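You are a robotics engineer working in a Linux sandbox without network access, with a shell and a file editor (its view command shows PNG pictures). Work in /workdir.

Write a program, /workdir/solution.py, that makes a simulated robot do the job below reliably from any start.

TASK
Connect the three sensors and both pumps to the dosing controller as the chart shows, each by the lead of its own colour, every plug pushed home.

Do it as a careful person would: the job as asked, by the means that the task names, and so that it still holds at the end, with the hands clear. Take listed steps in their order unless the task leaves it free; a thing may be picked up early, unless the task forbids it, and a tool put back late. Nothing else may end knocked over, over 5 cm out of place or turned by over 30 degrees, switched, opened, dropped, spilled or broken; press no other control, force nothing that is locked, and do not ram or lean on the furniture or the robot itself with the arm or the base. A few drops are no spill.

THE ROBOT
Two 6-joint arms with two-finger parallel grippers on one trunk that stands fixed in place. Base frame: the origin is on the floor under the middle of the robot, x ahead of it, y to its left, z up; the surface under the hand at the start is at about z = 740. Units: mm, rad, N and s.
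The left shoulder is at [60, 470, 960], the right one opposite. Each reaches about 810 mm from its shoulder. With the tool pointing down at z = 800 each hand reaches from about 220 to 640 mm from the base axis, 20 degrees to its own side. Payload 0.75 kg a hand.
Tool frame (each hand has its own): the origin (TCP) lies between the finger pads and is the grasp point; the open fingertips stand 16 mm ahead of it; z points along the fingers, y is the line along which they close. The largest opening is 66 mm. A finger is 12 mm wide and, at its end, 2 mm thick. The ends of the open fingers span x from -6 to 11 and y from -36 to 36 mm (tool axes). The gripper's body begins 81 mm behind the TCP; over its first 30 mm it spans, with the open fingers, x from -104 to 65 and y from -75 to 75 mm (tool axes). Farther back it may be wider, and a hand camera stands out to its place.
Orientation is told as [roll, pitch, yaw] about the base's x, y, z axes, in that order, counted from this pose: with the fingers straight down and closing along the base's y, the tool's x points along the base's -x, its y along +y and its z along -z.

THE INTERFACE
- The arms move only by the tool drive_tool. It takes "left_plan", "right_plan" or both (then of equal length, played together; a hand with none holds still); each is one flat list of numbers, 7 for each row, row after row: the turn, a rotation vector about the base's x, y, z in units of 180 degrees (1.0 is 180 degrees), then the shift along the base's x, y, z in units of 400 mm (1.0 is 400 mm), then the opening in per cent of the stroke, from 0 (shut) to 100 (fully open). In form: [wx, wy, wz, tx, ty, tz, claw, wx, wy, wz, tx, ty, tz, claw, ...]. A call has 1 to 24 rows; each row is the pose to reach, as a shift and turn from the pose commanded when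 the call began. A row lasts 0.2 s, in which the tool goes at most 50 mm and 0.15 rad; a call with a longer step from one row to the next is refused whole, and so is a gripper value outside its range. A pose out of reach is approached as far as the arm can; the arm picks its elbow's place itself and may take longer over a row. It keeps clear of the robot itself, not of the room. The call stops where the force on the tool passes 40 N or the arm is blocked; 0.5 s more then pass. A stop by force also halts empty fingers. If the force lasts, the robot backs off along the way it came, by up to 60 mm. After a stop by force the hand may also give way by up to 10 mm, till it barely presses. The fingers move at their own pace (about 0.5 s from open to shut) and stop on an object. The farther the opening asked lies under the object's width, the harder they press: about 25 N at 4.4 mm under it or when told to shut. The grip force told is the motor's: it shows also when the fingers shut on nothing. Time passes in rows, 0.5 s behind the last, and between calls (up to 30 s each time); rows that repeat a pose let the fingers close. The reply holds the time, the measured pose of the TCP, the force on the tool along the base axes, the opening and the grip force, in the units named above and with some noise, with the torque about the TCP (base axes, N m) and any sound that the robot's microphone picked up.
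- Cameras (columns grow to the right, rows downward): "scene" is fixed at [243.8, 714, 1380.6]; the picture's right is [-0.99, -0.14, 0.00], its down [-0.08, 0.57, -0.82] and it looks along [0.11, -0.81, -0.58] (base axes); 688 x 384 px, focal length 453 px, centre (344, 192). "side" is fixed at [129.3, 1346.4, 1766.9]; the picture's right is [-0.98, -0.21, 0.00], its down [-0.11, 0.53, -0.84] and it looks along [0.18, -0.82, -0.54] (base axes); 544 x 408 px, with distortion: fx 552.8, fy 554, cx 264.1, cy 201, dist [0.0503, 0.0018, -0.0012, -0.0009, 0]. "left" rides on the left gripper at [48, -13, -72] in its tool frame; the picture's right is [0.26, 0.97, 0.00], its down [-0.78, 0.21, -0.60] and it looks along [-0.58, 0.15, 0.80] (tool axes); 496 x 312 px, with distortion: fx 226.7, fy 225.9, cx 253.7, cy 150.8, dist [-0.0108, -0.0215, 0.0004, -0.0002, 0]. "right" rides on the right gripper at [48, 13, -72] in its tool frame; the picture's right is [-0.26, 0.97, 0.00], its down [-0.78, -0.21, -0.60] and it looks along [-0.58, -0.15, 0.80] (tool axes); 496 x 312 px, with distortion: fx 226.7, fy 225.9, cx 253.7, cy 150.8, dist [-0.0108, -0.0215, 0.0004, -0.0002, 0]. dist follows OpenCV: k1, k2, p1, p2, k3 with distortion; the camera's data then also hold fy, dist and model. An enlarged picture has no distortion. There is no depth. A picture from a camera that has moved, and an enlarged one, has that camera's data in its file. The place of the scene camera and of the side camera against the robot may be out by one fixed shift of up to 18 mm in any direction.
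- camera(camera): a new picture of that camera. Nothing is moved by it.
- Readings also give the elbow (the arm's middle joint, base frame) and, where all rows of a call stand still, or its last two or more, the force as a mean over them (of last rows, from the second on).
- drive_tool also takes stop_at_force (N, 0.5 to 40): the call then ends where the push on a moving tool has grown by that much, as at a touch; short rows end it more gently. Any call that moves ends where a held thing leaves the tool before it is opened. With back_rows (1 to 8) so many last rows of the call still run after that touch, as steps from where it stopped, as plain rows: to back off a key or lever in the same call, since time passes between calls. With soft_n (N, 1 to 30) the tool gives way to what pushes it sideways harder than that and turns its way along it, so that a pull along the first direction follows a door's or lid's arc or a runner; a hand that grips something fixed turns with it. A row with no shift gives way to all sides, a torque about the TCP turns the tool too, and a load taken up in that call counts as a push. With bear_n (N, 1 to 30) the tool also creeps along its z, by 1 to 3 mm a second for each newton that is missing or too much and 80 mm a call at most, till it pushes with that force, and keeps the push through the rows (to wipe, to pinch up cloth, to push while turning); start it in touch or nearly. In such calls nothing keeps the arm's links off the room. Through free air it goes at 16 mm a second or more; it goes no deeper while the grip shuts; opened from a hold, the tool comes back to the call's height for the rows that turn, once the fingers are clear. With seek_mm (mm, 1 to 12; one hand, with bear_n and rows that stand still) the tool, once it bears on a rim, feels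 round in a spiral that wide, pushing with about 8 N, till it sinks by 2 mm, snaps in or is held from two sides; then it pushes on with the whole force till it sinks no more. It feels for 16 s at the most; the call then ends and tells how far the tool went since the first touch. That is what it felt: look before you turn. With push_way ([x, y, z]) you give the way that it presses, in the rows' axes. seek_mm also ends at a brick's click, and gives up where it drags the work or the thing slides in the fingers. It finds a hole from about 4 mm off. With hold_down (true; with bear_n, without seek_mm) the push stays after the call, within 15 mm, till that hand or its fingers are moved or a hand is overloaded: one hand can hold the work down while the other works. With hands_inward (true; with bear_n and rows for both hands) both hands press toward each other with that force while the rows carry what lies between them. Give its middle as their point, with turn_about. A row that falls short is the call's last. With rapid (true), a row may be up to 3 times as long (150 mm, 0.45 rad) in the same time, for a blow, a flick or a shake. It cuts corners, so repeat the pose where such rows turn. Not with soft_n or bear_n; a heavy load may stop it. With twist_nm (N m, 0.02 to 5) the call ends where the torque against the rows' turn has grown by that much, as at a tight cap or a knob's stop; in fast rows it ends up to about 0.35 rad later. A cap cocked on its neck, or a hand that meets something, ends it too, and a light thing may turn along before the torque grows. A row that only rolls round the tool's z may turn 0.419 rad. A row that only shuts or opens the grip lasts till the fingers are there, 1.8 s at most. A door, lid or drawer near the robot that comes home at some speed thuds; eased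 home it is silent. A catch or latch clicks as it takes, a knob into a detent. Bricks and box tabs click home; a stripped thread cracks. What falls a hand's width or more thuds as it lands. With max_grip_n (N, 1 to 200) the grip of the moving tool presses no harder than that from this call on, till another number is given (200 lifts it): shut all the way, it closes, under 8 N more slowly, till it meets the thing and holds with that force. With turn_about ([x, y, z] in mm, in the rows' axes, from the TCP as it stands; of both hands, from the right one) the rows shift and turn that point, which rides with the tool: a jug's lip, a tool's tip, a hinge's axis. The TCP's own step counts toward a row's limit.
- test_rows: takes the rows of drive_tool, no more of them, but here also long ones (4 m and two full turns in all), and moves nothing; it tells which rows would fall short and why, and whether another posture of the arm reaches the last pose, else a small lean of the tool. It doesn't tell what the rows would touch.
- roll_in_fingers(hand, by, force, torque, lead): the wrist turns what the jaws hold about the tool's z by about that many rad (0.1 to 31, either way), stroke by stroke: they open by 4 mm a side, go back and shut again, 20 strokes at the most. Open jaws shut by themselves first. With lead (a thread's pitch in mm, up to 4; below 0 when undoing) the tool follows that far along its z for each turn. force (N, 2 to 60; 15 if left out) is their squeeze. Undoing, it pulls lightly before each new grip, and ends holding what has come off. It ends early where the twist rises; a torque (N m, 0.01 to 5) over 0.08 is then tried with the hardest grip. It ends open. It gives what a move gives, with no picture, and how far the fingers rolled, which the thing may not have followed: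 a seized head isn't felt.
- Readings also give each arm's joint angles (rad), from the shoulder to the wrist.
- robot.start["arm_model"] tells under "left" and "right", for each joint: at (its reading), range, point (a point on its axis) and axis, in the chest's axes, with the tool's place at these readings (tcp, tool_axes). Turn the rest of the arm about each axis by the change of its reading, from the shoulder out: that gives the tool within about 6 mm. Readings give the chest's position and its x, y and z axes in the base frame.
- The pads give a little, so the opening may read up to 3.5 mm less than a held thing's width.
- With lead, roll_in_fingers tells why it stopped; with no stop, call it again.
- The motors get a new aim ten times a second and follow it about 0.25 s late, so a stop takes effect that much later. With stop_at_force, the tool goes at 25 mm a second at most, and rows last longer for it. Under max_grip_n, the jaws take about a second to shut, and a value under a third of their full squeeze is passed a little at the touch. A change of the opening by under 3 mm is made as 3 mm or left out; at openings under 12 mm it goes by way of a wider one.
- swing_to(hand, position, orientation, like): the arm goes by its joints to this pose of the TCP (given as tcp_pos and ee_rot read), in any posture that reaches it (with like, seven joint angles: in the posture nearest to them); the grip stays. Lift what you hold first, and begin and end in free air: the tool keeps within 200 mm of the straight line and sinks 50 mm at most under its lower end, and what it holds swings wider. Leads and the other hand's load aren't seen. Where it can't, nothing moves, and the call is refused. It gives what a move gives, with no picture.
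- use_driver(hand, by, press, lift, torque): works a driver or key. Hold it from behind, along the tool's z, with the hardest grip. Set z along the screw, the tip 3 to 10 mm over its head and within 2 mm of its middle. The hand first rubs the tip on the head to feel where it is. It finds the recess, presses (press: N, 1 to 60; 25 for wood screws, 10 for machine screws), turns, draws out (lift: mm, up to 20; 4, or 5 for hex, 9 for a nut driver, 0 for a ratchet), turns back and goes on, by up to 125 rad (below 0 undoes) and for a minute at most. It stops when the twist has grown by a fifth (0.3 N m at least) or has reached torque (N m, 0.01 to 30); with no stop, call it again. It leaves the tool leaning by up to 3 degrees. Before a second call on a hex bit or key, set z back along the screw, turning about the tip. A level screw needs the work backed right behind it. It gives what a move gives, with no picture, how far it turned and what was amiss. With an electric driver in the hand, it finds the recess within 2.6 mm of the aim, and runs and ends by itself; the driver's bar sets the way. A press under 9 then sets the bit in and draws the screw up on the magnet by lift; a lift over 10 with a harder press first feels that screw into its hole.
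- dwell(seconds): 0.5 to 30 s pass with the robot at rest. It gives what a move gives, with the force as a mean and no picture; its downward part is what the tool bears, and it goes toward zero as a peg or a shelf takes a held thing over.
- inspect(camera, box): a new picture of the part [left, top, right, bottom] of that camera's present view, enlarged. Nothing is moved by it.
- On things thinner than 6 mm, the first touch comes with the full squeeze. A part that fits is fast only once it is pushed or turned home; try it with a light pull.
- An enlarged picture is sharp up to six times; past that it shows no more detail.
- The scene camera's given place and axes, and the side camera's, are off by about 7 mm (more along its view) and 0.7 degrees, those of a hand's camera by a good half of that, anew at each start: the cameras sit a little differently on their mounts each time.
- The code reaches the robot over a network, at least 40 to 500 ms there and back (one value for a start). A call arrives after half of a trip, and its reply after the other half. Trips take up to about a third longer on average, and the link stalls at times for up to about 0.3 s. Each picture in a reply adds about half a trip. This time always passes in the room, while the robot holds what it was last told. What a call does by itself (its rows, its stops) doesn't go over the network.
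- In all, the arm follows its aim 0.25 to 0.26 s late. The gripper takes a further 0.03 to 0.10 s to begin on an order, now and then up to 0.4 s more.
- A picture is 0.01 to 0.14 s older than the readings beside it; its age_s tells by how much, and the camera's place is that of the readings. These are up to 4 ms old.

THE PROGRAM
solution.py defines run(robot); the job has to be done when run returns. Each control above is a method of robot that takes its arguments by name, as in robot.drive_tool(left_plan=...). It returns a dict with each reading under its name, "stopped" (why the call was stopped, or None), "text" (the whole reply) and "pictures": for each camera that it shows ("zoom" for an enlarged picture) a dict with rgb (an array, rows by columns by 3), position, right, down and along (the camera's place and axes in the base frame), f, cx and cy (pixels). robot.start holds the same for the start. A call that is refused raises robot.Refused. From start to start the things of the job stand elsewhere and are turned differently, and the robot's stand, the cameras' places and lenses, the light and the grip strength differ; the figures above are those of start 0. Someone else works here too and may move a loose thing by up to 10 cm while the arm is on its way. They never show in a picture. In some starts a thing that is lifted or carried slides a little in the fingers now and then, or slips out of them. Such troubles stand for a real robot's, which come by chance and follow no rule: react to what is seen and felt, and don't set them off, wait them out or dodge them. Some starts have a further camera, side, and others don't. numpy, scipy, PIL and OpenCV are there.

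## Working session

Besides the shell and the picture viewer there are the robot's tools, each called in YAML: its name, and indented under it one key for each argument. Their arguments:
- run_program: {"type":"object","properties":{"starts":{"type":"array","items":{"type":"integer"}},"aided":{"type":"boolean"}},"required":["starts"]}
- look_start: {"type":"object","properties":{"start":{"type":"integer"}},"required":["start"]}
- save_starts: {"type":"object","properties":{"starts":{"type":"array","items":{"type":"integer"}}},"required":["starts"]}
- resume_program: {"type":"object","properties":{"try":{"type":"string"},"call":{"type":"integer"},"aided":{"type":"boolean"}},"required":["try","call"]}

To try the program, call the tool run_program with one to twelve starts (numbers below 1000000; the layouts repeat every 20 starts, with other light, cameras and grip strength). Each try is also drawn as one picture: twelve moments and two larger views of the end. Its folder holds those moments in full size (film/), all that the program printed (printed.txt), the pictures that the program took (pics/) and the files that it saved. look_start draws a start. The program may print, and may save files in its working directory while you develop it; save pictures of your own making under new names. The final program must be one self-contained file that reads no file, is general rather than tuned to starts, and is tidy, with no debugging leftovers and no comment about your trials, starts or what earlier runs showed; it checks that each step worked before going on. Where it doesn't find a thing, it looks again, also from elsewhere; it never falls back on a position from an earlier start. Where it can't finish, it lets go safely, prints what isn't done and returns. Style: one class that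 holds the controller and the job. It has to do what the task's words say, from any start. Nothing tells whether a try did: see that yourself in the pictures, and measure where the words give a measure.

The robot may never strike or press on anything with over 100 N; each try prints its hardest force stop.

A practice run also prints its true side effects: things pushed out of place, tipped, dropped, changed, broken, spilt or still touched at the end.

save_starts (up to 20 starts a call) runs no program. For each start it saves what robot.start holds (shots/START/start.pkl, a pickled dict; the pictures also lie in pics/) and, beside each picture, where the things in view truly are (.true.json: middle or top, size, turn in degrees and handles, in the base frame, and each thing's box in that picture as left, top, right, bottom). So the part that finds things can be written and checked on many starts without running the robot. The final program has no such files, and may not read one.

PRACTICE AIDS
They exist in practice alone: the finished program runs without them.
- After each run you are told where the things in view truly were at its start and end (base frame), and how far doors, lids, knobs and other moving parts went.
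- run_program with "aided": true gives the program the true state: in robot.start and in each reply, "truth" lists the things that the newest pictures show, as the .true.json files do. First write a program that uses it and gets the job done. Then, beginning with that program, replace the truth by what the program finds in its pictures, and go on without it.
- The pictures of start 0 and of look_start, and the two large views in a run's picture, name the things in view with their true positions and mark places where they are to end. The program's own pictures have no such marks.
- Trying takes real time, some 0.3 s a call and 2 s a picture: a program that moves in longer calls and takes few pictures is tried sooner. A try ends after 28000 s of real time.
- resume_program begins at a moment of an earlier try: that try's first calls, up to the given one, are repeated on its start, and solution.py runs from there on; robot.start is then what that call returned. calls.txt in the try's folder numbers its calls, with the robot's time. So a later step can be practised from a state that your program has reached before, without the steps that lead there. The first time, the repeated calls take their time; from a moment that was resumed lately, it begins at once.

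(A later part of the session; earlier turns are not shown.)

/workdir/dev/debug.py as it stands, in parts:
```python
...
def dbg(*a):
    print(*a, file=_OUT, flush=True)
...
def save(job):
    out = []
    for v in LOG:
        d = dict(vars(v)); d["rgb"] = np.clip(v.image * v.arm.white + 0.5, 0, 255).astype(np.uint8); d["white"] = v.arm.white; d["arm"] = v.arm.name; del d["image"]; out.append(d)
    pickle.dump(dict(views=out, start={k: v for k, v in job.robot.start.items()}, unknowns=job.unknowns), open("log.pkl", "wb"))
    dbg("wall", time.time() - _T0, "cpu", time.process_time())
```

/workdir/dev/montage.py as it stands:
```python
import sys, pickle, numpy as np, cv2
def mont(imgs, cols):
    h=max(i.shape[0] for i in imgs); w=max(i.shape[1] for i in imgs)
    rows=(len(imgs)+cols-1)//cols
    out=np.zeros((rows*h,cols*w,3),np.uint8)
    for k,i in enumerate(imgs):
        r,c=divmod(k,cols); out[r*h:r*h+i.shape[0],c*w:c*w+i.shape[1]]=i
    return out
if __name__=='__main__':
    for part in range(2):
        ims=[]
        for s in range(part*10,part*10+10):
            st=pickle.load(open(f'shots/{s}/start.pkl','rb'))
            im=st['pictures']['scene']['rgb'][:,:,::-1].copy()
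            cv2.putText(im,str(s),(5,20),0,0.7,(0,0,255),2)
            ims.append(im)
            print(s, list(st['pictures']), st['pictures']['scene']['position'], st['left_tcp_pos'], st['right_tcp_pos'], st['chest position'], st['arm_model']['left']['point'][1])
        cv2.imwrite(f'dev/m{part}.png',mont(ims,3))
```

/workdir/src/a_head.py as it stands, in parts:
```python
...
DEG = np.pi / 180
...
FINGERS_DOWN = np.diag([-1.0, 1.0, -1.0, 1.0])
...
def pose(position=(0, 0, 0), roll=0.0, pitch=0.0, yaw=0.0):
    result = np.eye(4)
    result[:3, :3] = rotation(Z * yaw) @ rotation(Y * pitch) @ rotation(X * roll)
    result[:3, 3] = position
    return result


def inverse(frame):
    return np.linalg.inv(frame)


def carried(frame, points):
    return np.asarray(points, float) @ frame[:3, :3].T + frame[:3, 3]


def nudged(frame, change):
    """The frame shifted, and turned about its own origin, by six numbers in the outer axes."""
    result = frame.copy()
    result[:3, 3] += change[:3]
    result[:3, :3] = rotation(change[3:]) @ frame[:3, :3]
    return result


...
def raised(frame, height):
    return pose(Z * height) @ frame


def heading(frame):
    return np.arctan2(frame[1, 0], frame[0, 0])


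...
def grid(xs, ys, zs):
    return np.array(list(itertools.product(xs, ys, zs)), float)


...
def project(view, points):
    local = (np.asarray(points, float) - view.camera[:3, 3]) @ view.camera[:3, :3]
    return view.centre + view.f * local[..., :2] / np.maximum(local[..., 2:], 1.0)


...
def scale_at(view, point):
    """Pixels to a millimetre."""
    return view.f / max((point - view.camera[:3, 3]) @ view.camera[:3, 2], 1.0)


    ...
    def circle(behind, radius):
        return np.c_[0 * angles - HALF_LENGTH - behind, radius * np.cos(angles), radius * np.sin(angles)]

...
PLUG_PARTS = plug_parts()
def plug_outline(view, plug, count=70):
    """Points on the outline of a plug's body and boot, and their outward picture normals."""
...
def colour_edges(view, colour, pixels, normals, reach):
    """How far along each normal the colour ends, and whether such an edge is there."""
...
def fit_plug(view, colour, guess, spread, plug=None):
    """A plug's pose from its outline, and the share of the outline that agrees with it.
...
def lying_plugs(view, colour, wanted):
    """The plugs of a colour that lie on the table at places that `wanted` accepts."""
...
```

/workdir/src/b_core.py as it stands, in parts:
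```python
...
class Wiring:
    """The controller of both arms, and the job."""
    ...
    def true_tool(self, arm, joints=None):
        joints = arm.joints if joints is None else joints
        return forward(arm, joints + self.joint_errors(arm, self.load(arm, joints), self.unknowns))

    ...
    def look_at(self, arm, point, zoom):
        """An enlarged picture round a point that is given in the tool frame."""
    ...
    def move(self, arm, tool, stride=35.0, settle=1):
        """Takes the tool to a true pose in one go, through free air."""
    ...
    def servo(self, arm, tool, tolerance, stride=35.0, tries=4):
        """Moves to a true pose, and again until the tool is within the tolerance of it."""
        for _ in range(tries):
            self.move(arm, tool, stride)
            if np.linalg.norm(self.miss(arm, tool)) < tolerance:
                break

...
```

```bash
cd /workdir; cat runs/006_start0/dbg.txt; ls runs/006_start0/pics; cat dev/show.py
```

```text
  move right c2 t3.0 to [ 250. -380. 1000.] err [-2.3 -1.2  5.2] [ 0.9 -0.1  0.2] F [7.1, 3.5, 4.2] lag [[13, 5], [18, 13], [4, 9]]
  move left c3 t5.4 to [300. 200. 900.] err [-2.8  2.5 10. ] [-0.9 -0.4 -0. ] F [2.3, -4.0, 4.8] lag [[2, 5], [34, 11], [-12, 9]]
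  move left c5 t8.1 to [280. 100. 920.] err [ -3.9   1.5 -11.6] [ 1.1 -0.4  0. ] F [-6.3, 12.1, -2.4] lag [[-9, 2], [26, 7], [-28, 15]]
mount True [ 9.2  2.2 -1.5]
  move left c7 t10.8 to [340.  30. 870.] err [ 1.5 -2.1 -5.9] [-0.3  0.1  0.1] F [-4.8, 10.4, 1.9] lag [[-6, 2], [12, 6], [-23, 15]]
  rings v2 {} local [0. 0. 0.] [0. 0. 0.] row [0. 0. 0.] 0.0
  move left c9 t14.0 to [350. 200. 850.] err [-2.3  7.7 -6.4] [1.9 1.3 0.2] F [7.2, -9.9, -5.7] lag [[-2, 1], [1, 10], [-28, 13]]
  rings v3 {} local [0. 0. 0.] [0. 0. 0.] row [0. 0. 0.] 0.0
  move left c11 t17.6 to [360. 100. 850.] err [ 3.6 -4.5  5.6] [-1.2 -0.1  0.2] F [-2.2, 1.1, -2.0] lag [[3, 1], [3, 10], [-13, 13]]
  rings v4 {'grd': 48, 'blc': 12, 'yec': 48, 'grc': 48, 'puc': 48, 'rec': 48} local [ 0.  0. -0.] [ 0. -0. -0.] row [532.1   7.8   0.1] -1.7
  move left c13 t21.7 to [370.  60. 830.] err [-0.1  3.3 -1.7] [ 0.6 -0.7  0. ] F [0.6, 0.9, 3.9] lag [[0, 1], [3, 10], [-25, 12]]
  rings v5 {'yed': 28, 'grd': 48, 'blc': 48, 'yec': 48, 'grc': 12, 'puc': 48, 'rec': 48} local [ 0.   0.1 -0. ] [-0.1 -0.   0. ] row [535.9  13.9   0.3] 0.33
unknowns [ 0.1  0.1 -0.3 -1.6 -0.1  2.   0.   0.  -0.   0.   0.   0. ] [ 9.1  2.2 -1.4] [ 0.   0.  -0.1]
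  move left c15 t25.7 to [290.  80. 960.] err [-0.7 -5.3 -1.5] [-0.3  0.5 -0.2] F [-0.8, 0.6, -7.0] lag [[-2, 1], [-11, 11], [-7, 10]]
[(array([443.5,  47.9, 747.2]), np.float64(-63.2), np.float64(0.9746835443037974)), (array([481.9,  64.7, 746.9]), np.float64(-61.9), np.float64(0.9615384615384616))]
  move left c17 t29.7 to [442.2  50.5 849.1] err [-0.2 -0.4  5.8] [-0.9  0.5 -0.6] F [-9.2, 9.2, 2.1] lag [[5, 1], [-4, 12], [-4, 10]]
  move left c18 t31.3 to [442.2  50.5 799.1] err [-1.1  3.4 -2. ] [ 0.3  0.2 -0.1] F [4.0, -1.7, 4.0] lag [[7, 3], [-1, 13], [-10, 5]]
near [(array([445.8,  48.3, 745.7]), np.float64(-65.4), np.float64(0.8157894736842105))]
  move left c20 t33.6 to [444.6  51.  775.1] err [-2.4  1.3 -1.8] [-0.1  0.5 -0.1] F [-10.5, 10.3, 4.3] lag [[8, 2], [0, 13], [-17, 8]]
  move left c21 t35.0 to [444.6  51.  775.1] err [-1.6  1.  -0.7] [ 0.3  0.3 -0.3] F [-10.3, 10.8, 1.7] lag [[8, 2], [1, 13], [-18, 8]]
  move left c22 t36.4 to [444.6  51.  775.1] err [ 0.8 -0.8  0.6] [-0.2 -0.1  0.2] F [-4.2, 5.2, 4.2] lag [[8, 2], [1, 13], [-16, 8]]
  move left c23 t38.2 to [444.6  51.  759.1] err [-0.9  0.2  0.2] [-0.2 -0.   0.1] F [3.5, -3.0, 9.8] lag [[8, 2], [4, 13], [-20, 5]]
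width 12.9
  move left c25 t42.4 to [444.6  51.  819.1] err [ -1.2   3.4 -11.3] [1.5 1.  0.1] F [-0.6, 1.4, -7.5] lag [[8, 2], [-9, 24], [-11, 4]]
held v8 q0.62 change [-0.4  0.3 -0.1] [ 1.1 -4.7 -0.3]
  move left c27 t46.3 to [466.2 202.4 827.7] err [ 3.1 -1.7  5.7] [-0.7 -1.9 -0.3] F [11.8, -10.4, -3.7] lag [[5, 2], [6, 23], [-24, 4]]
  rings v9 {'bld': 48, 'yed': 16, 'blc': 48} local [ 0.1 -0.1  0.1] [ 0.  -0.1  0.1] row [536.1  15.6   0.5] 0.66
held v10 q0.64 change [-0.9 -0.3  1. ] [-0.3 -0.6 -1.2]
  move left c30 t49.4 to [478.4 204.1 796.8] err [-5.1  3.6 -5.1] [0.5 0.8 0.2] F [-9.8, 5.5, 3.2] lag [[5, 2], [5, 23], [-33, 11]]
  move left c31 t50.8 to [478.4 204.1 796.8] err [ 1.6 -2.1  2.6] [-0.5 -0.3 -0.2] F [1.6, -1.5, -6.8] lag [[5, 2], [7, 22], [-31, 10]]
  move left c32 t52.2 to [478.4 204.1 796.8] err [-2.4 -0.4 -1.9] [0.4 0.2 0.5] F [2.2, -1.5, 3.0] lag [[5, 2], [5, 21], [-32, 10]]
  move left c33 t53.6 to [478.4 204.1 796.8] err [ 1.1 -4.8  1.4] [-0.4 -0.2  0.1] F [-1.7, 1.3, -5.2] lag [[0, 2], [3, 22], [-25, 7]]
  move left c34 t55.0 to [486.4 204.2 796.8] err [-0.5  0.6 -3.8] [-0.1  0.2 -0.1] F [-11.3, 6.8, 1.0] lag [[2, 2], [-1, 21], [-27, 7]]
x-20 tip [-20.6   0.5  -3.9] ang [-0.1  0.2 -0.1] F [-11.3, 6.8, 1.0] w 12.9 [([484.0, 200.0, 782.0], 86)]
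  move left c35 t56.4 to [494.4 204.3 796.8] err [-0.5  0.1 -0.8] [ 0.   0.2 -0.1] F [-12.3, 8.7, 1.8] lag [[2, 2], [-3, 21], [-26, 7]]
x-12 tip [-12.5   0.1  -0.9] ang [ 0.   0.2 -0.1] F [-12.3, 8.7, 1.8] w 12.9 [([492.0, 199.0, 785.0], 86)]
  move left c36 t57.8 to [500.4 204.4 796.8] err [-1.3  0.3 -0.4] [-0.1  0.1  0. ] F [-11.3, 7.0, 1.5] lag [[2, 2], [-1, 21], [-30, 7]]
x-6 tip [-7.3  0.3 -0.4] ang [-0.1  0.1  0. ] F [-11.3, 7.0, 1.5] w 12.9 [([497.0, 199.0, 785.0], 86)]
  rings v11 {'grd': 11} local [ 0.5 -0.1  0.5] [-0. -0.  0.] row [536.1  15.6   0.5] 0.66
held v11 q0.57 change [-0.1 -0.3  0.2] [-0.1 -1.1 -1. ]
seen tip [-7.3 -0.6  0.7] [-0.1 -1.1 -1. ]
  move left c38 t59.9 to [504.7 204.8 796. ] err [ 0.2 -0.   0.1] [-0.1  0.1  0.1] F [-13.4, 8.0, 1.4] lag [[3, 2], [-1, 21], [-29, 7]]
x-2 tip [-1.9  0.1 -0.5] ang [-0.1  0.1  0.1] F [-13.4, 8.0, 1.4] w 12.9 [([503.0, 200.0, 785.0], 85)]
  rings v12 {'grd': 12} local [ 0.4 -0.1  0.3] [-0. -0. -0.] row [536.1  15.6   0.5] 0.66
held v12 q0.59 change [-0.2 -0.1 -0. ] [-0.1  0.8 -0.4]
seen tip [-1.8 -0.3 -0.8] [-0.2  0.8 -0.4]
push1 tip [-0.3 -0.8 -0.8] ang [0.2 0.1 0. ] F [-7.3, 4.0, 4.6] w 12.9 [([504.0, 199.0, 784.0], 85)]
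push4 tip [-0.5 -1.7 -2.8] ang [ 0.1  0.2 -0.2] F [-21.0, 10.7, 4.9] w 12.9 [([504.0, 198.0, 783.0], 85)]
push7 tip [-0.1 -2.5 -3.9] ang [ 0.5  0.9 -0.2] F [-21.9, 10.3, 4.1] w 12.9 [([504.0, 197.0, 782.0], 85)]
  rings v13 {'grd': 14} local [ 0.7 -0.1  0.2] [ 0.  -0.1 -0. ] row [536.1  15.6   0.5] 0.66
held v13 q0.56 change [-0.2 -0.1  0.2] [-0.1  0.4 -0.2]
seen tip [-0.  -2.6 -3.8] [ 0.4  1.3 -0.4]
push10 tip [ 0.1 -3.  -4.5] ang [ 0.4  1.4 -0.1] F [-24.5, 8.7, 7.5] w 12.9 [([505.0, 197.0, 781.0], 85)]
push13 tip [ 0.2 -4.1 -7. ] ang [ 0.6  1.9 -0.1] F [-29.1, 9.6, 8.5] w 12.9 [([505.0, 196.0, 779.0], 85)]
push16 tip [ 0.4 -5.1 -8.5] ang [ 0.5  2.  -0.2] F [-35.4, 13.1, 7.9] w 12.9 [([505.0, 195.0, 778.0], 86)]
  rings v14 {} local [0. 0. 0.] [0. 0. 0.] row [536.1  15.6   0.5] 0.66
held v14 q0.49 change [-0.3 -0.1  0. ] [ 0.3 -1.7  0.5]
seen tip [-0.3 -5.2 -8.2] [0.8 0.3 0.3]
  !! c48 t73.1 ['stops so far: 1, the hardest at 40 N', 'stopped in row 3 (left hand): the force on the tool passed its limit at 40 N (the readings are from after the stop); the commanded pose is now the measured one']
push19 tip [ -0.3  -6.6 -10.3] ang [ 0.8  1.7 -0. ] F [5.5, -4.6, 0.9] w 12.9 [([504.0, 193.0, 776.0], 86)]
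  !! c49 t74.6 ['stops so far: 2, the hardest at 40 N', 'stopped in row 3 (left hand): the force on the tool passed its limit at 40 N (the readings are from after the stop); the commanded pose is now the measured one']
push22 tip [  0.7  -6.7 -14.4] ang [ 1.   3.1 -0.5] F [1.8, -1.0, 0.1] w 12.9 [([504.0, 193.0, 773.0], 91)]
  !! c50 t76.2 ['stops so far: 3, the hardest at 40 N', 'stopped in row 3 (left hand): the force on the tool passed its limit at 40 N (the readings are from after the stop); the commanded pose is now the measured one']
push25 tip [  0.7  -8.  -13.4] ang [ 0.7  3.2 -0.3] F [-0.9, 0.8, -0.1] w 12.9 [([504.0, 192.0, 774.0], 90)]
  !! c51 t77.7 ['stops so far: 4, the hardest at 40 N', 'stopped in row 3 (left hand): the force on the tool passed its limit at 40 N (the readings are from after the stop); the commanded pose is now the measured one']
push28 tip [  2.7  -9.  -18.1] ang [ 1.   3.6 -0.5] F [6.5, -4.4, -1.4] w 12.9 [([504.0, 191.0, 769.0], 99)]
  rings v15 {} local [0. 0. 0.] [0. 0. 0.] row [536.1  15.6   0.5] 0.66
held v15 q0.45 change [-4.1 -0.5  1.2] [ 0.6 -7.9  1.7]
seen tip [ -1.8  -8.7 -13. ] [ 1.5 -4.3  1.1]
  !! c53 t79.8 ['stops so far: 4, the hardest at 40 N']
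  move left c53 t79.8 to [511.  196.1 779.8] err [-0.3  0.2 -0.1] [-0.   0.1  0. ] F [5.5, -4.2, -1.3] lag [[3, 2], [-1, 21], [-29, 7]]
  !! c54 t82.0 ['stops so far: 4, the hardest at 40 N']
  !! c55 t83.6 ['stops so far: 4, the hardest at 40 N']
  move left c55 t83.6 to [480.6 196.  829.7] err [3.5 2.5 2.1] [0.2 0.2 0.1] F [13.2, -7.2, -5.3] lag [[11, 2], [-4, 21], [-16, 7]]
wall 123.44354200363159 cpu 1.504670626
000_left.json
000_left.png
000_right.json
000_right.png
000_scene.json
000_scene.png
000_side.json
000_side.png
004_zoom.json
004_zoom.png
006_zoom.json
006_zoom.png
009_zoom.json
009_zoom.png
011_zoom.json
011_zoom.png
014_zoom.json
014_zoom.png
016_zoom.json
016_zoom.png
019_zoom.json
019_zoom.png
023_zoom.json
023_zoom.png
032_zoom.json
032_zoom.png
034_zoom.json
034_zoom.png
035_zoom.json
035_zoom.png
045_zoom.json
045_zoom.png
048_zoom.json
048_zoom.png
053_zoom.json
053_zoom.png
058_zoom.json
058_zoom.png
064_zoom.json
064_zoom.png
069_zoom.json
069_zoom.png
import sys,glob,cv2
sys.path.insert(0,'/workdir/dev')
from montage import mont
run=sys.argv[1]; cols=int(sys.argv[2]); ids=sys.argv[3:]
fs=[]
for i in ids:
    if '-' in i:
        a,b=i.split('-')
        for k in range(int(a),int(b)+1): fs+=sorted(glob.glob(f'/workdir/runs/{run}*/pics/{k:03d}_*.png'))
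    else: fs+=sorted(glob.glob(f'/workdir/runs/{run}*/pics/{int(i):03d}_*.png'))
ims=[]
for f in fs:
    im=cv2.imread(f)
    if im.shape[1]!=496: im=cv2.resize(im,(496,int(496*im.shape[0]/im.shape[1])),interpolation=cv2.INTER_AREA)
    cv2.putText(im,f.split('/')[-1][:-4],(3,14),0,0.45,(0,255,255),1); ims.append(im)
cv2.imwrite('/workdir/dev/m.png',mont(ims,cols))
```

```bash
cd /workdir; python3 dev/show.py 006 3 23 32-69
```

```text
(no output)
```

View /workdir/dev/m.png

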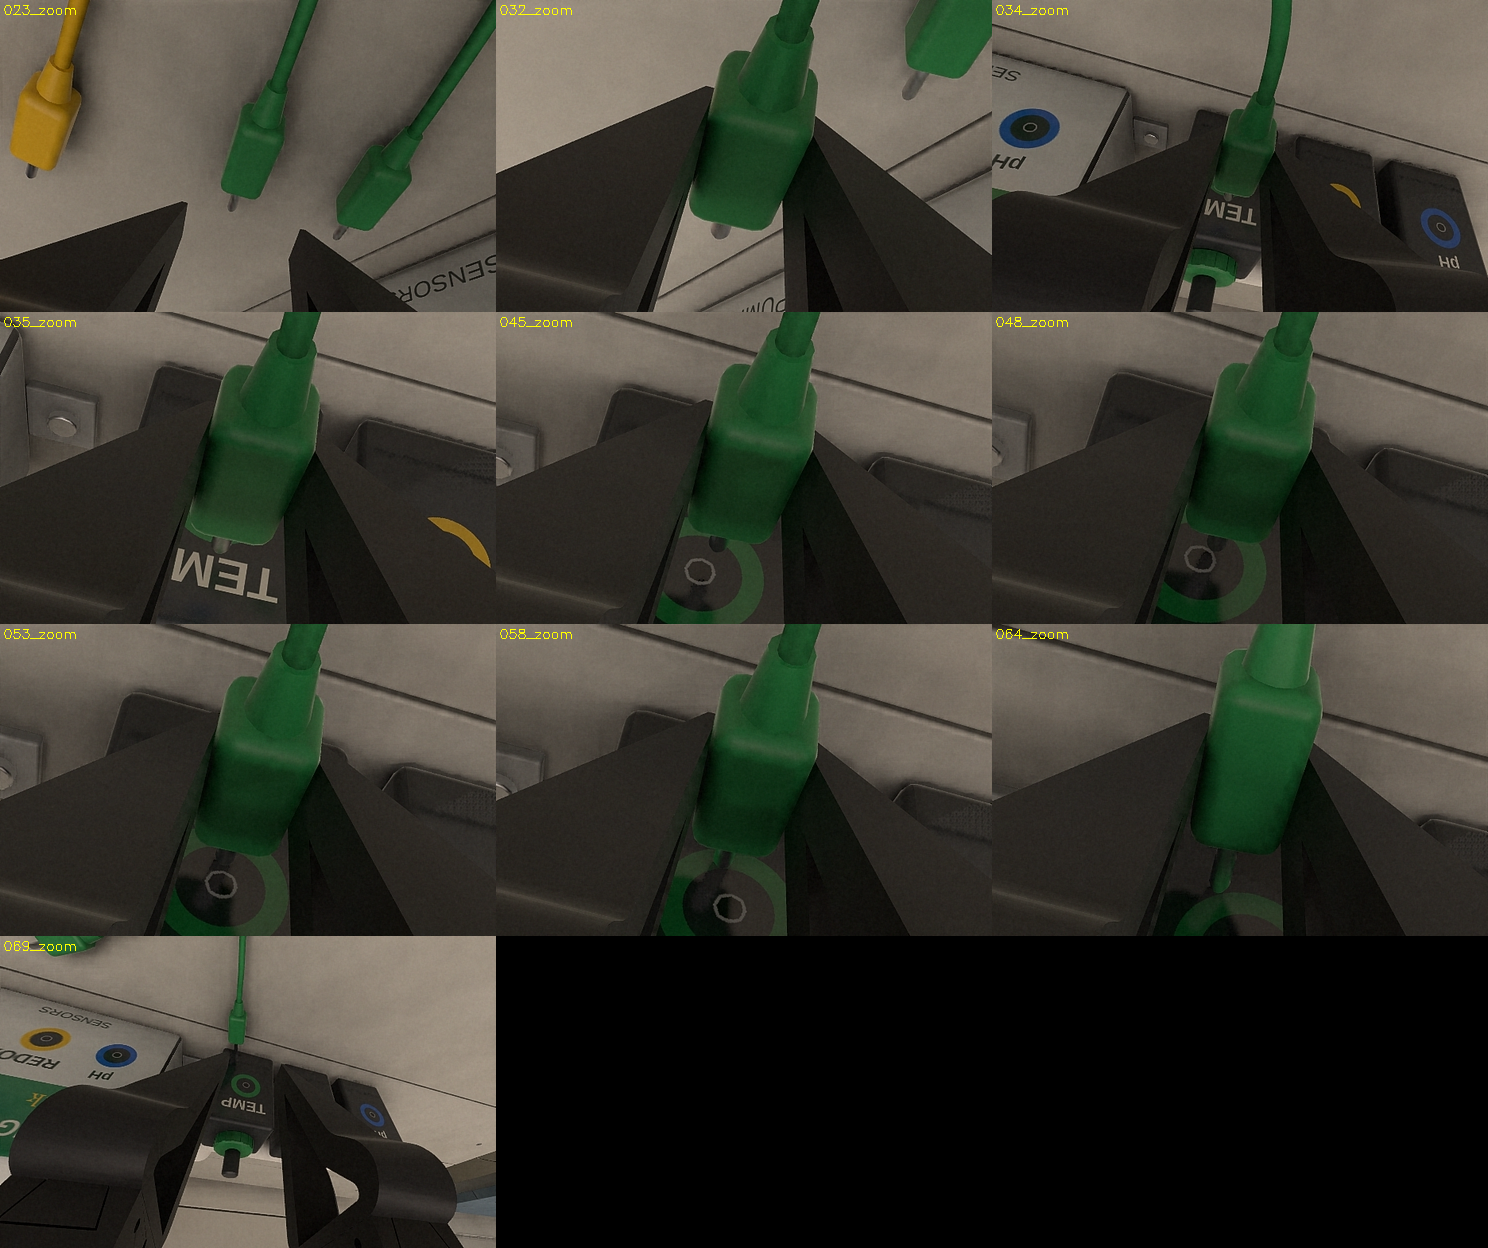

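```bash
cd /workdir; cat > dev/lib.py <<'EOF'
import pickle, sys, glob, numpy as np, cv2
sys.path.insert(0,'/workdir/dev')
from montage import mont
exec(open('/workdir/src/a_head.py').read()); exec(open('/workdir/src/b_core.py').read())
np.set_printoptions(suppress=True, precision=2, linewidth=200)
def load(run):
    d=pickle.load(open(glob.glob(f'/workdir/runs/{run}*/log.pkl')[0],'rb'))
    class R: start=d['start']
    j=Wiring(R); j.unknowns=d['unknowns']; vs=[]
    for v in d['views']:
        v=Record(**v); v.image=(v.rgb/v.white).astype(np.float32); v.arm=j.arms[v.arm]; vs.append(v)
    return j,vs
def canvas(v,k=2,gain=1.0):
    im=np.clip(v.image*200*gain,0,255).astype(np.uint8)[...,::-1]
    return cv2.resize(im,None,fx=k,fy=k,interpolation=cv2.INTER_CUBIC)
def dots(im,v,pts,col=(0,0,255),k=2,r=1):
    for p in np.atleast_2d(project(v,pts)):
        cv2.circle(im,(int(round((p[0]+.5)*k-.5)),int(round((p[1]+.5)*k-.5))),r,col,-1)
EOF
cat > /tmp/t.py <<'EOF'
exec(open('/workdir/dev/lib.py').read())
j,vs=load('006')
ims=[]
for n in (8,12):
    v=vs[n]; im=canvas(v,3,1.6); pts,_=plug_outline(v,v.plug,120); dots(im,v,pts,k=3,r=2); dots(im,v,carried(v.plug,[[27,0,0]]),(255,0,255),k=3,r=3)
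    ims.append(im[:,400:1150])
    print(inverse(v.tool)@v.plug, v.f, v.rgb.shape)
cv2.imwrite('/workdir/dev/m.png',np.hstack(ims))
EOF
python3 /tmp/t.py
```

```text
[[-0.95 -0.01 -0.3   2.19]
 [-0.01  1.   -0.02  0.3 ]
 [ 0.3  -0.02 -0.95 12.2 ]
 [ 0.    0.    0.    1.  ]] 674.1 (312, 496, 3)
[[-0.96 -0.05 -0.28  2.94]
 [-0.05  1.   -0.01 -0.41]
 [ 0.28  0.01 -0.96 10.67]
 [ 0.    0.    0.    1.  ]] 675.0 (312, 496, 3)
```

View /workdir/dev/m.png

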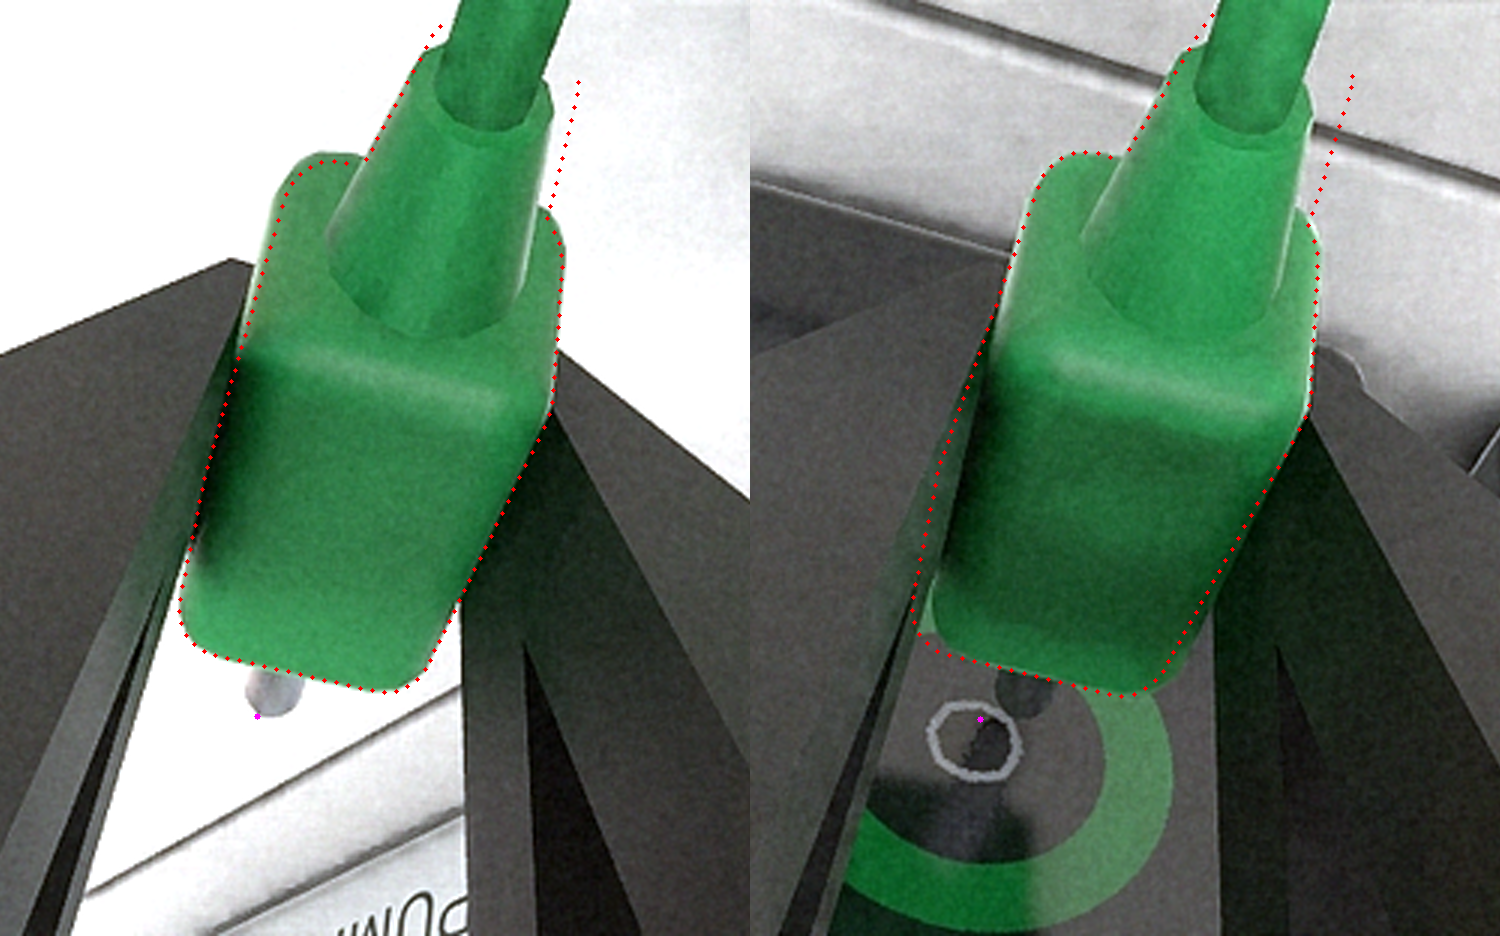

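```bash
cd /workdir; cat >> dev/debug.py <<'EOF'
STATES = {}
def snap(j):
    d = {k: v for k, v in vars(j).items() if k not in ("robot",)}
    d["reply"] = {k: v for k, v in j.reply.items() if k != "pictures"}
    STATES[j.robot._n] = pickle.dumps(d)
    pickle.dump((STATES, getattr(j.robot, "_first", j.robot.start)), open("states.pkl", "wb"))
def restore(robot, run, call):
    import glob
    states, start = pickle.load(open(glob.glob(f"/workdir/runs/{run}*/states.pkl")[0], "rb"))
    class Proxy:
        def __getattr__(self, k): return getattr(robot, k)
    p = Proxy(); p.start = start; p._first = start
    j = Wiring(p); vars(j).update(pickle.loads(states[call])); return j
EOF
cat > dev/e5.py <<'EOF'
def toolpose(p,roll=0,tilt=0,yaw=0): return pose(p,roll=0,pitch=0,yaw=yaw*DEG)@pose(roll=roll*DEG)@pose(pitch=-tilt*DEG)@FINGERS_DOWN
def run(robot):
    j=Wiring(robot)
    try:
        L,R=j.arms['left'],j.arms['right']
        j.move(R,toolpose((250,-380,1000)))
        for col,c,yaw in (('blue',(294,-11,747),None),('green',(438,44,747),None),('purple',(353,-94,747),None)):
            j.move(L,toolpose((c[0]-20,c[1]+10,850)))
            v=j.look_at(L,carried(inverse(j.true_tool(L)),c),1.5)
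            F=lying_plugs(v,col,lambda p:np.linalg.norm(p[:2]-c[:2])<25); P=F[0].pose; h=heading(P)/DEG; dbg(col,P[:3,3],h)
            h=(h+90)%180-90
            for dy,t,d in ((0,-30,75),(90 if h<0 else -90,-30,75),(90 if h<0 else -90,5,85)):
                T=toolpose((0,0,0),0,t,h+dy); cam=T@L.mount; T[:3,3]=P[:3,3]-cam[:3,3]-(cam[:3,2]*np.cos(.25)-cam[:3,1]*np.sin(.25))*(d+50)
                T[2,3]=max(T[2,3],785)
                try:
                    j.servo(L,T,3); v=j.look_at(L,carried(inverse(j.true_tool(L)),P[:3,3]),1.5)
                    F=lying_plugs(v,col,lambda p:np.linalg.norm(p[:2]-P[:2,3])<25); Q=F[0].pose
                    v=j.look_at(L,carried(inverse(j.true_tool(L)),Q[:3,3]),3.5); v.plug=Q; v.colour=col
                except Exception as e: dbg('fail',repr(e))
            j.move(L,raised(j.true_tool(L),60))
    finally: save(j)
EOF
cat src/a_head.py src/b_core.py dev/debug.py dev/e5.py > solution.py
```

```text
(no output)
```

run_program:
  starts: [0]
  aided: true

```text
start 0: the program crashed; ended at 30 s after 18 calls; force stops 0; side effects: none; picture: runs/007_start0/film.png
truly, at the start (base frame, mm): blue lead middle [322.0, 122.0, 744.0]; blue plug middle [255.0, -3.0, 747.0], turned 136.0 degrees; blue plug middle [294.0, -11.0, 747.0], turned -164.0 degrees; yellow lead middle [344.0, 140.0, 745.0]; yellow plug middle [347.0, 0.0, 747.0], turned -61.0 degrees; yellow plug middle [385.0, 7.0, 747.0], turned -67.0 degrees; green lead middle [400.0, 178.0, 745.0]; green plug middle [438.0, 44.0, 747.0], turned 14.0 degrees; green plug middle [477.0, 61.0, 747.0], turned 26.0 degrees; purple lead middle [377.0, -227.0, 743.0]; purple plug middle [314.0, -103.0, 747.0], turned 117.0 degrees; purple plug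 middle [353.0, -94.0, 747.0], turned -50.0 degrees; red lead middle [438.0, -288.0, 744.0]; red plug middle [439.0, -151.0, 747.0], turned -129.0 degrees; red plug middle [478.0, -157.0, 747.0], turned 177.0 degrees
truly, at the end (base frame, mm): blue lead middle [322.0, 122.0, 744.0]; blue plug middle [255.0, -3.0, 747.0], turned 136.0 degrees; blue plug middle [294.0, -11.0, 747.0], turned -164.0 degrees; yellow lead middle [344.0, 140.0, 745.0]; yellow plug middle [347.0, 0.0, 747.0], turned -61.0 degrees; yellow plug middle [385.0, 7.0, 747.0], turned -67.0 degrees; green lead middle [400.0, 178.0, 745.0]; green plug middle [438.0, 44.0, 747.0], turned 14.0 degrees; green plug middle [477.0, 61.0, 747.0], turned 26.0 degrees; purple lead middle [377.0, -227.0, 743.0]; purple plug middle [314.0, -103.0, 747.0], turned 117.0 degrees; purple plug middle [353.0, -94.0, 747.0], turned -50.0 degrees; red lead middle [438.0, -288.0, 744.0]; red plug middle [439.0, -151.0, 747.0], turned -129.0 degrees; red plug middle [478.0, -157.0, 747.0], turned 177.0 degrees; lead chart middle [777.0, -103.0, 873.0], turned -99.0 degrees
Traceback (most recent call last):
  File "solution.py", line 752, in run
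    j.move(L,toolpose((c[0]-20,c[1]+10,850)))
    ~~~~~~^^^^^^^^^^^^^^^^^^^^^^^^^^^^^^^^^^^
  File "solution.py", line 708, in new
    r = old(self, *a, **k); after(self, r, *a, **k); return r
  File "solution.py", line 675, in move
    command, asked = self.command_for(arm, self.joints_for(arm, tool))
                                           ~~~~~~~~~~~~~~~^^^^^^^^^^^
  File "solution.py", line 479, in joints_for
    raise Trouble("a pose is out of reach")
<run_path>.Trouble: a pose is out of reach
```

```bash
cd /workdir; grep -v move runs/007*/dbg.txt; cat > /tmp/t.py <<'EOF'
exec(open('/workdir/dev/lib.py').read())
j,vs=load('007')
ims=[]
for v in vs:
    if hasattr(v,'plug'):
        p,q=fit_plug(v,v.colour,v.plug,(5,5,5,.05,.05,.1))
        im=canvas(v,2,0.9); pts,_=plug_outline(v,p,120); dots(im,v,pts,k=2,r=1); dots(im,v,carried(p,[[27,0,0]]),(255,0,255),k=2,r=2)
        ims.append(im); print(v.n,q,p[:3,3],scale_at(v,p[:3,3]))
cv2.imwrite('/workdir/dev/m.png',mont(ims,2))
EOF
python3 /tmp/t.py
```

```text
blue [300.8 -10.6 746. ] -105.64589835415721
fail Trouble('a pose is out of reach')
green [444.7  43.2 746.3] -66.43306305759278
fail Trouble('a pose is out of reach')
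fail Trouble('a pose is out of reach')
wall 30.76914620399475 cpu 0.676552268
2 0.8875 [301.27  -3.97 741.61] 6.143083886779149
4 0.9102564102564102 [303.2  -11.57 744.28] 5.876191607717224
7 0.9102564102564102 [447.26  49.44 744.46] 5.774531753900642
```

View /workdir/dev/m.png

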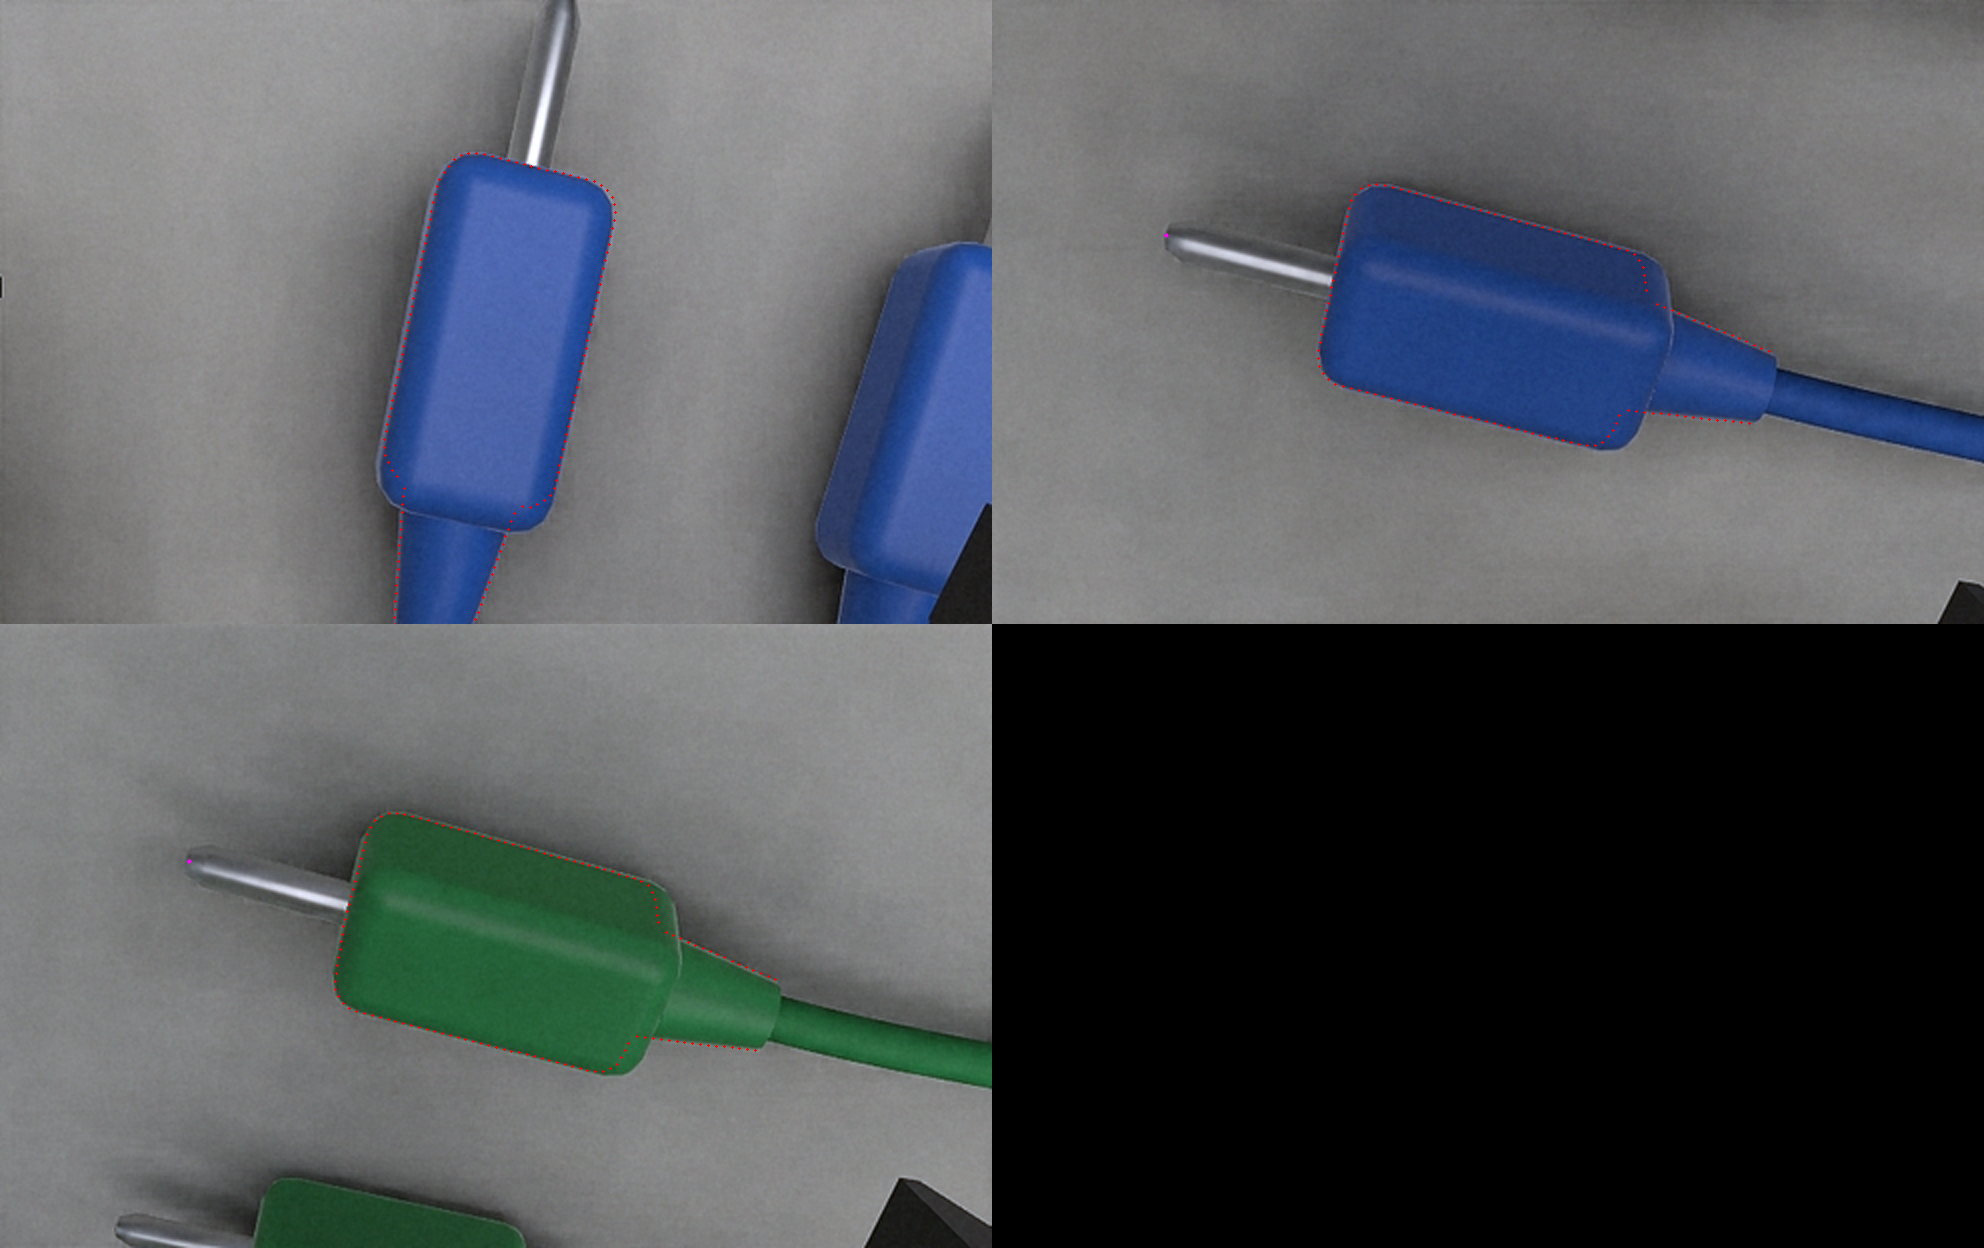

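```bash
cd /workdir; python3 - <<'EOF'
import json
t=json.load(open('shots/0/pics/000_scene.true.json'))
for x in (t if isinstance(t,list) else t.get('things',t)):
    if 'plug' in x['name']: print(x['name'],x.get('size'))
EOF
cat > /tmp/t.py <<'EOF'
exec(open('/workdir/dev/lib.py').read())
from scipy.optimize import least_squares
j,vs=load('007'); vs=[v for v in vs if hasattr(v,'plug')]
def parts(L,W,R,b0,b1,B):
    a, b = np.meshgrid(*[np.linspace(0, np.pi / 2, 6)] * 2)
    corner = np.stack([np.cos(a) * np.cos(b), np.sin(a) * np.cos(b), np.sin(b)], -1).reshape(-1, 3)
    corner = (corner - 1) * R + [L, W, W]
    angles = np.linspace(0, 2 * np.pi, 24, endpoint=False)
    def circle(behind, radius):
        return np.c_[0 * angles - L - behind, radius * np.cos(angles), radius * np.sin(angles)]
    return [np.vstack([corner * signs for signs in grid(*[(1, -1)] * 3)]), np.vstack([circle(0, b0), circle(B, b1)]), np.vstack([circle(B, 2.0), circle(B + 8, 2.0)])]
s=np.array([14,7,2.6,4.6,3.0,10.]); PLUG_PARTS=parts(*s)
P=[fit_plug(v,v.colour,v.plug,(5,5,5,.05,.05,.1))[0] for v in vs]
def sd(v,p,PP,px):
    out=[]
    polys=[cv2.convexHull(project(v,carried(p,q)).astype(np.float32)*100) for q in PP]
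    return np.array([max(cv2.pointPolygonTest(pl,(float(a*100),float(b*100)),True) for pl in polys)/100 for a,b in px])
for it in range(3):
    E=[]
    for v,p in zip(vs,P):
        pts,n=plug_outline(v,p,150); px=project(v,pts); e,ok=colour_edges(v,v.colour,px,n,5); E.append((px+n*e[:,None])[ok])
    def res(x):
        PP=parts(x[0],7,*x[1:5])
        return np.concatenate([sd(v,nudged(p,x[5+6*i:11+6*i]*[1,1,1,.02,.02,.02]),PP,e) for i,(v,p,e) in enumerate(zip(vs,P,E))]+[x[5:]*0.1])
    x0=np.r_[s[[0,2,3,4,5]],np.zeros(18)]
    def jac(x): r=res(x); return np.array([(res(x+d*0.05)-res(x-d*.05))/0.1 for d in np.eye(len(x))]).T
    r=least_squares(res,x0,jac,loss='soft_l1',f_scale=.3,max_nfev=8); x=r.x; s[[0,2,3,4,5]]=x[:5]; PLUG_PARTS=parts(*s)
    P=[nudged(p,x[5+6*i:11+6*i]*[1,1,1,.02,.02,.02]) for i,p in enumerate(P)]
    print(s,np.median(np.abs(r.fun)),[p[2,3].round(1) for p in P])
ims=[]
for v,p in zip(vs,P):
    im=canvas(v,2,0.9); pts,_=plug_outline(v,p,120); dots(im,v,pts,k=2,r=1); dots(im,v,carried(p,[[s[0]+14,0,0],[s[0]+12,1.75,0],[s[0]+12,-1.75,0]]),(255,0,255),k=2,r=1); ims.append(im)
j,vs=load('006'); v=vs[8]; p,q=fit_plug(v,'green',v.plug,(4,1,3,.04,.12,.04)); print(q,inverse(v.tool)@p, np.arcsin(-(inverse(v.tool)@p)[0,2])/DEG)
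im=canvas(v,2,0.9); pts,_=plug_outline(v,p,120); dots(im,v,pts,k=2,r=1); dots(im,v,carried(p,[[s[0]+14,0,0]]),(255,0,255),k=2,r=1); ims.append(im)
cv2.imwrite('/workdir/dev/m.png',mont(ims,2))
EOF
python3 /tmp/t.py
```

```text
blue plug [14.0, 14.0, 52.0]
blue plug [14.0, 14.0, 52.0]
yellow plug [14.0, 14.0, 52.0]
yellow plug [14.0, 14.0, 52.0]
green plug [14.0, 14.0, 52.0]
green plug [14.0, 14.0, 52.0]
purple plug [14.0, 14.0, 48.0]
purple plug [14.0, 14.0, 48.0]
red plug [14.0, 14.0, 48.0]
red plug [14.0, 14.0, 48.0]
[14.06  7.    2.94  4.44  2.39 13.68] 0.13016507004166933 [np.float64(742.0), np.float64(744.5), np.float64(743.5)]
[14.07  7.    2.96  4.45  2.89 10.28] 0.1333078194793136 [np.float64(742.0), np.float64(744.4), np.float64(743.6)]
[14.07  7.    2.95  4.45  2.9  10.26] 0.12651439072969403 [np.float64(742.0), np.float64(744.4), np.float64(743.5)]
0.7464788732394366 [[-0.94  0.01 -0.33  2.13]
 [ 0.02  1.   -0.02  0.3 ]
 [ 0.33 -0.02 -0.94 12.58]
 [ 0.    0.    0.    1.  ]] 19.285973470959842
```

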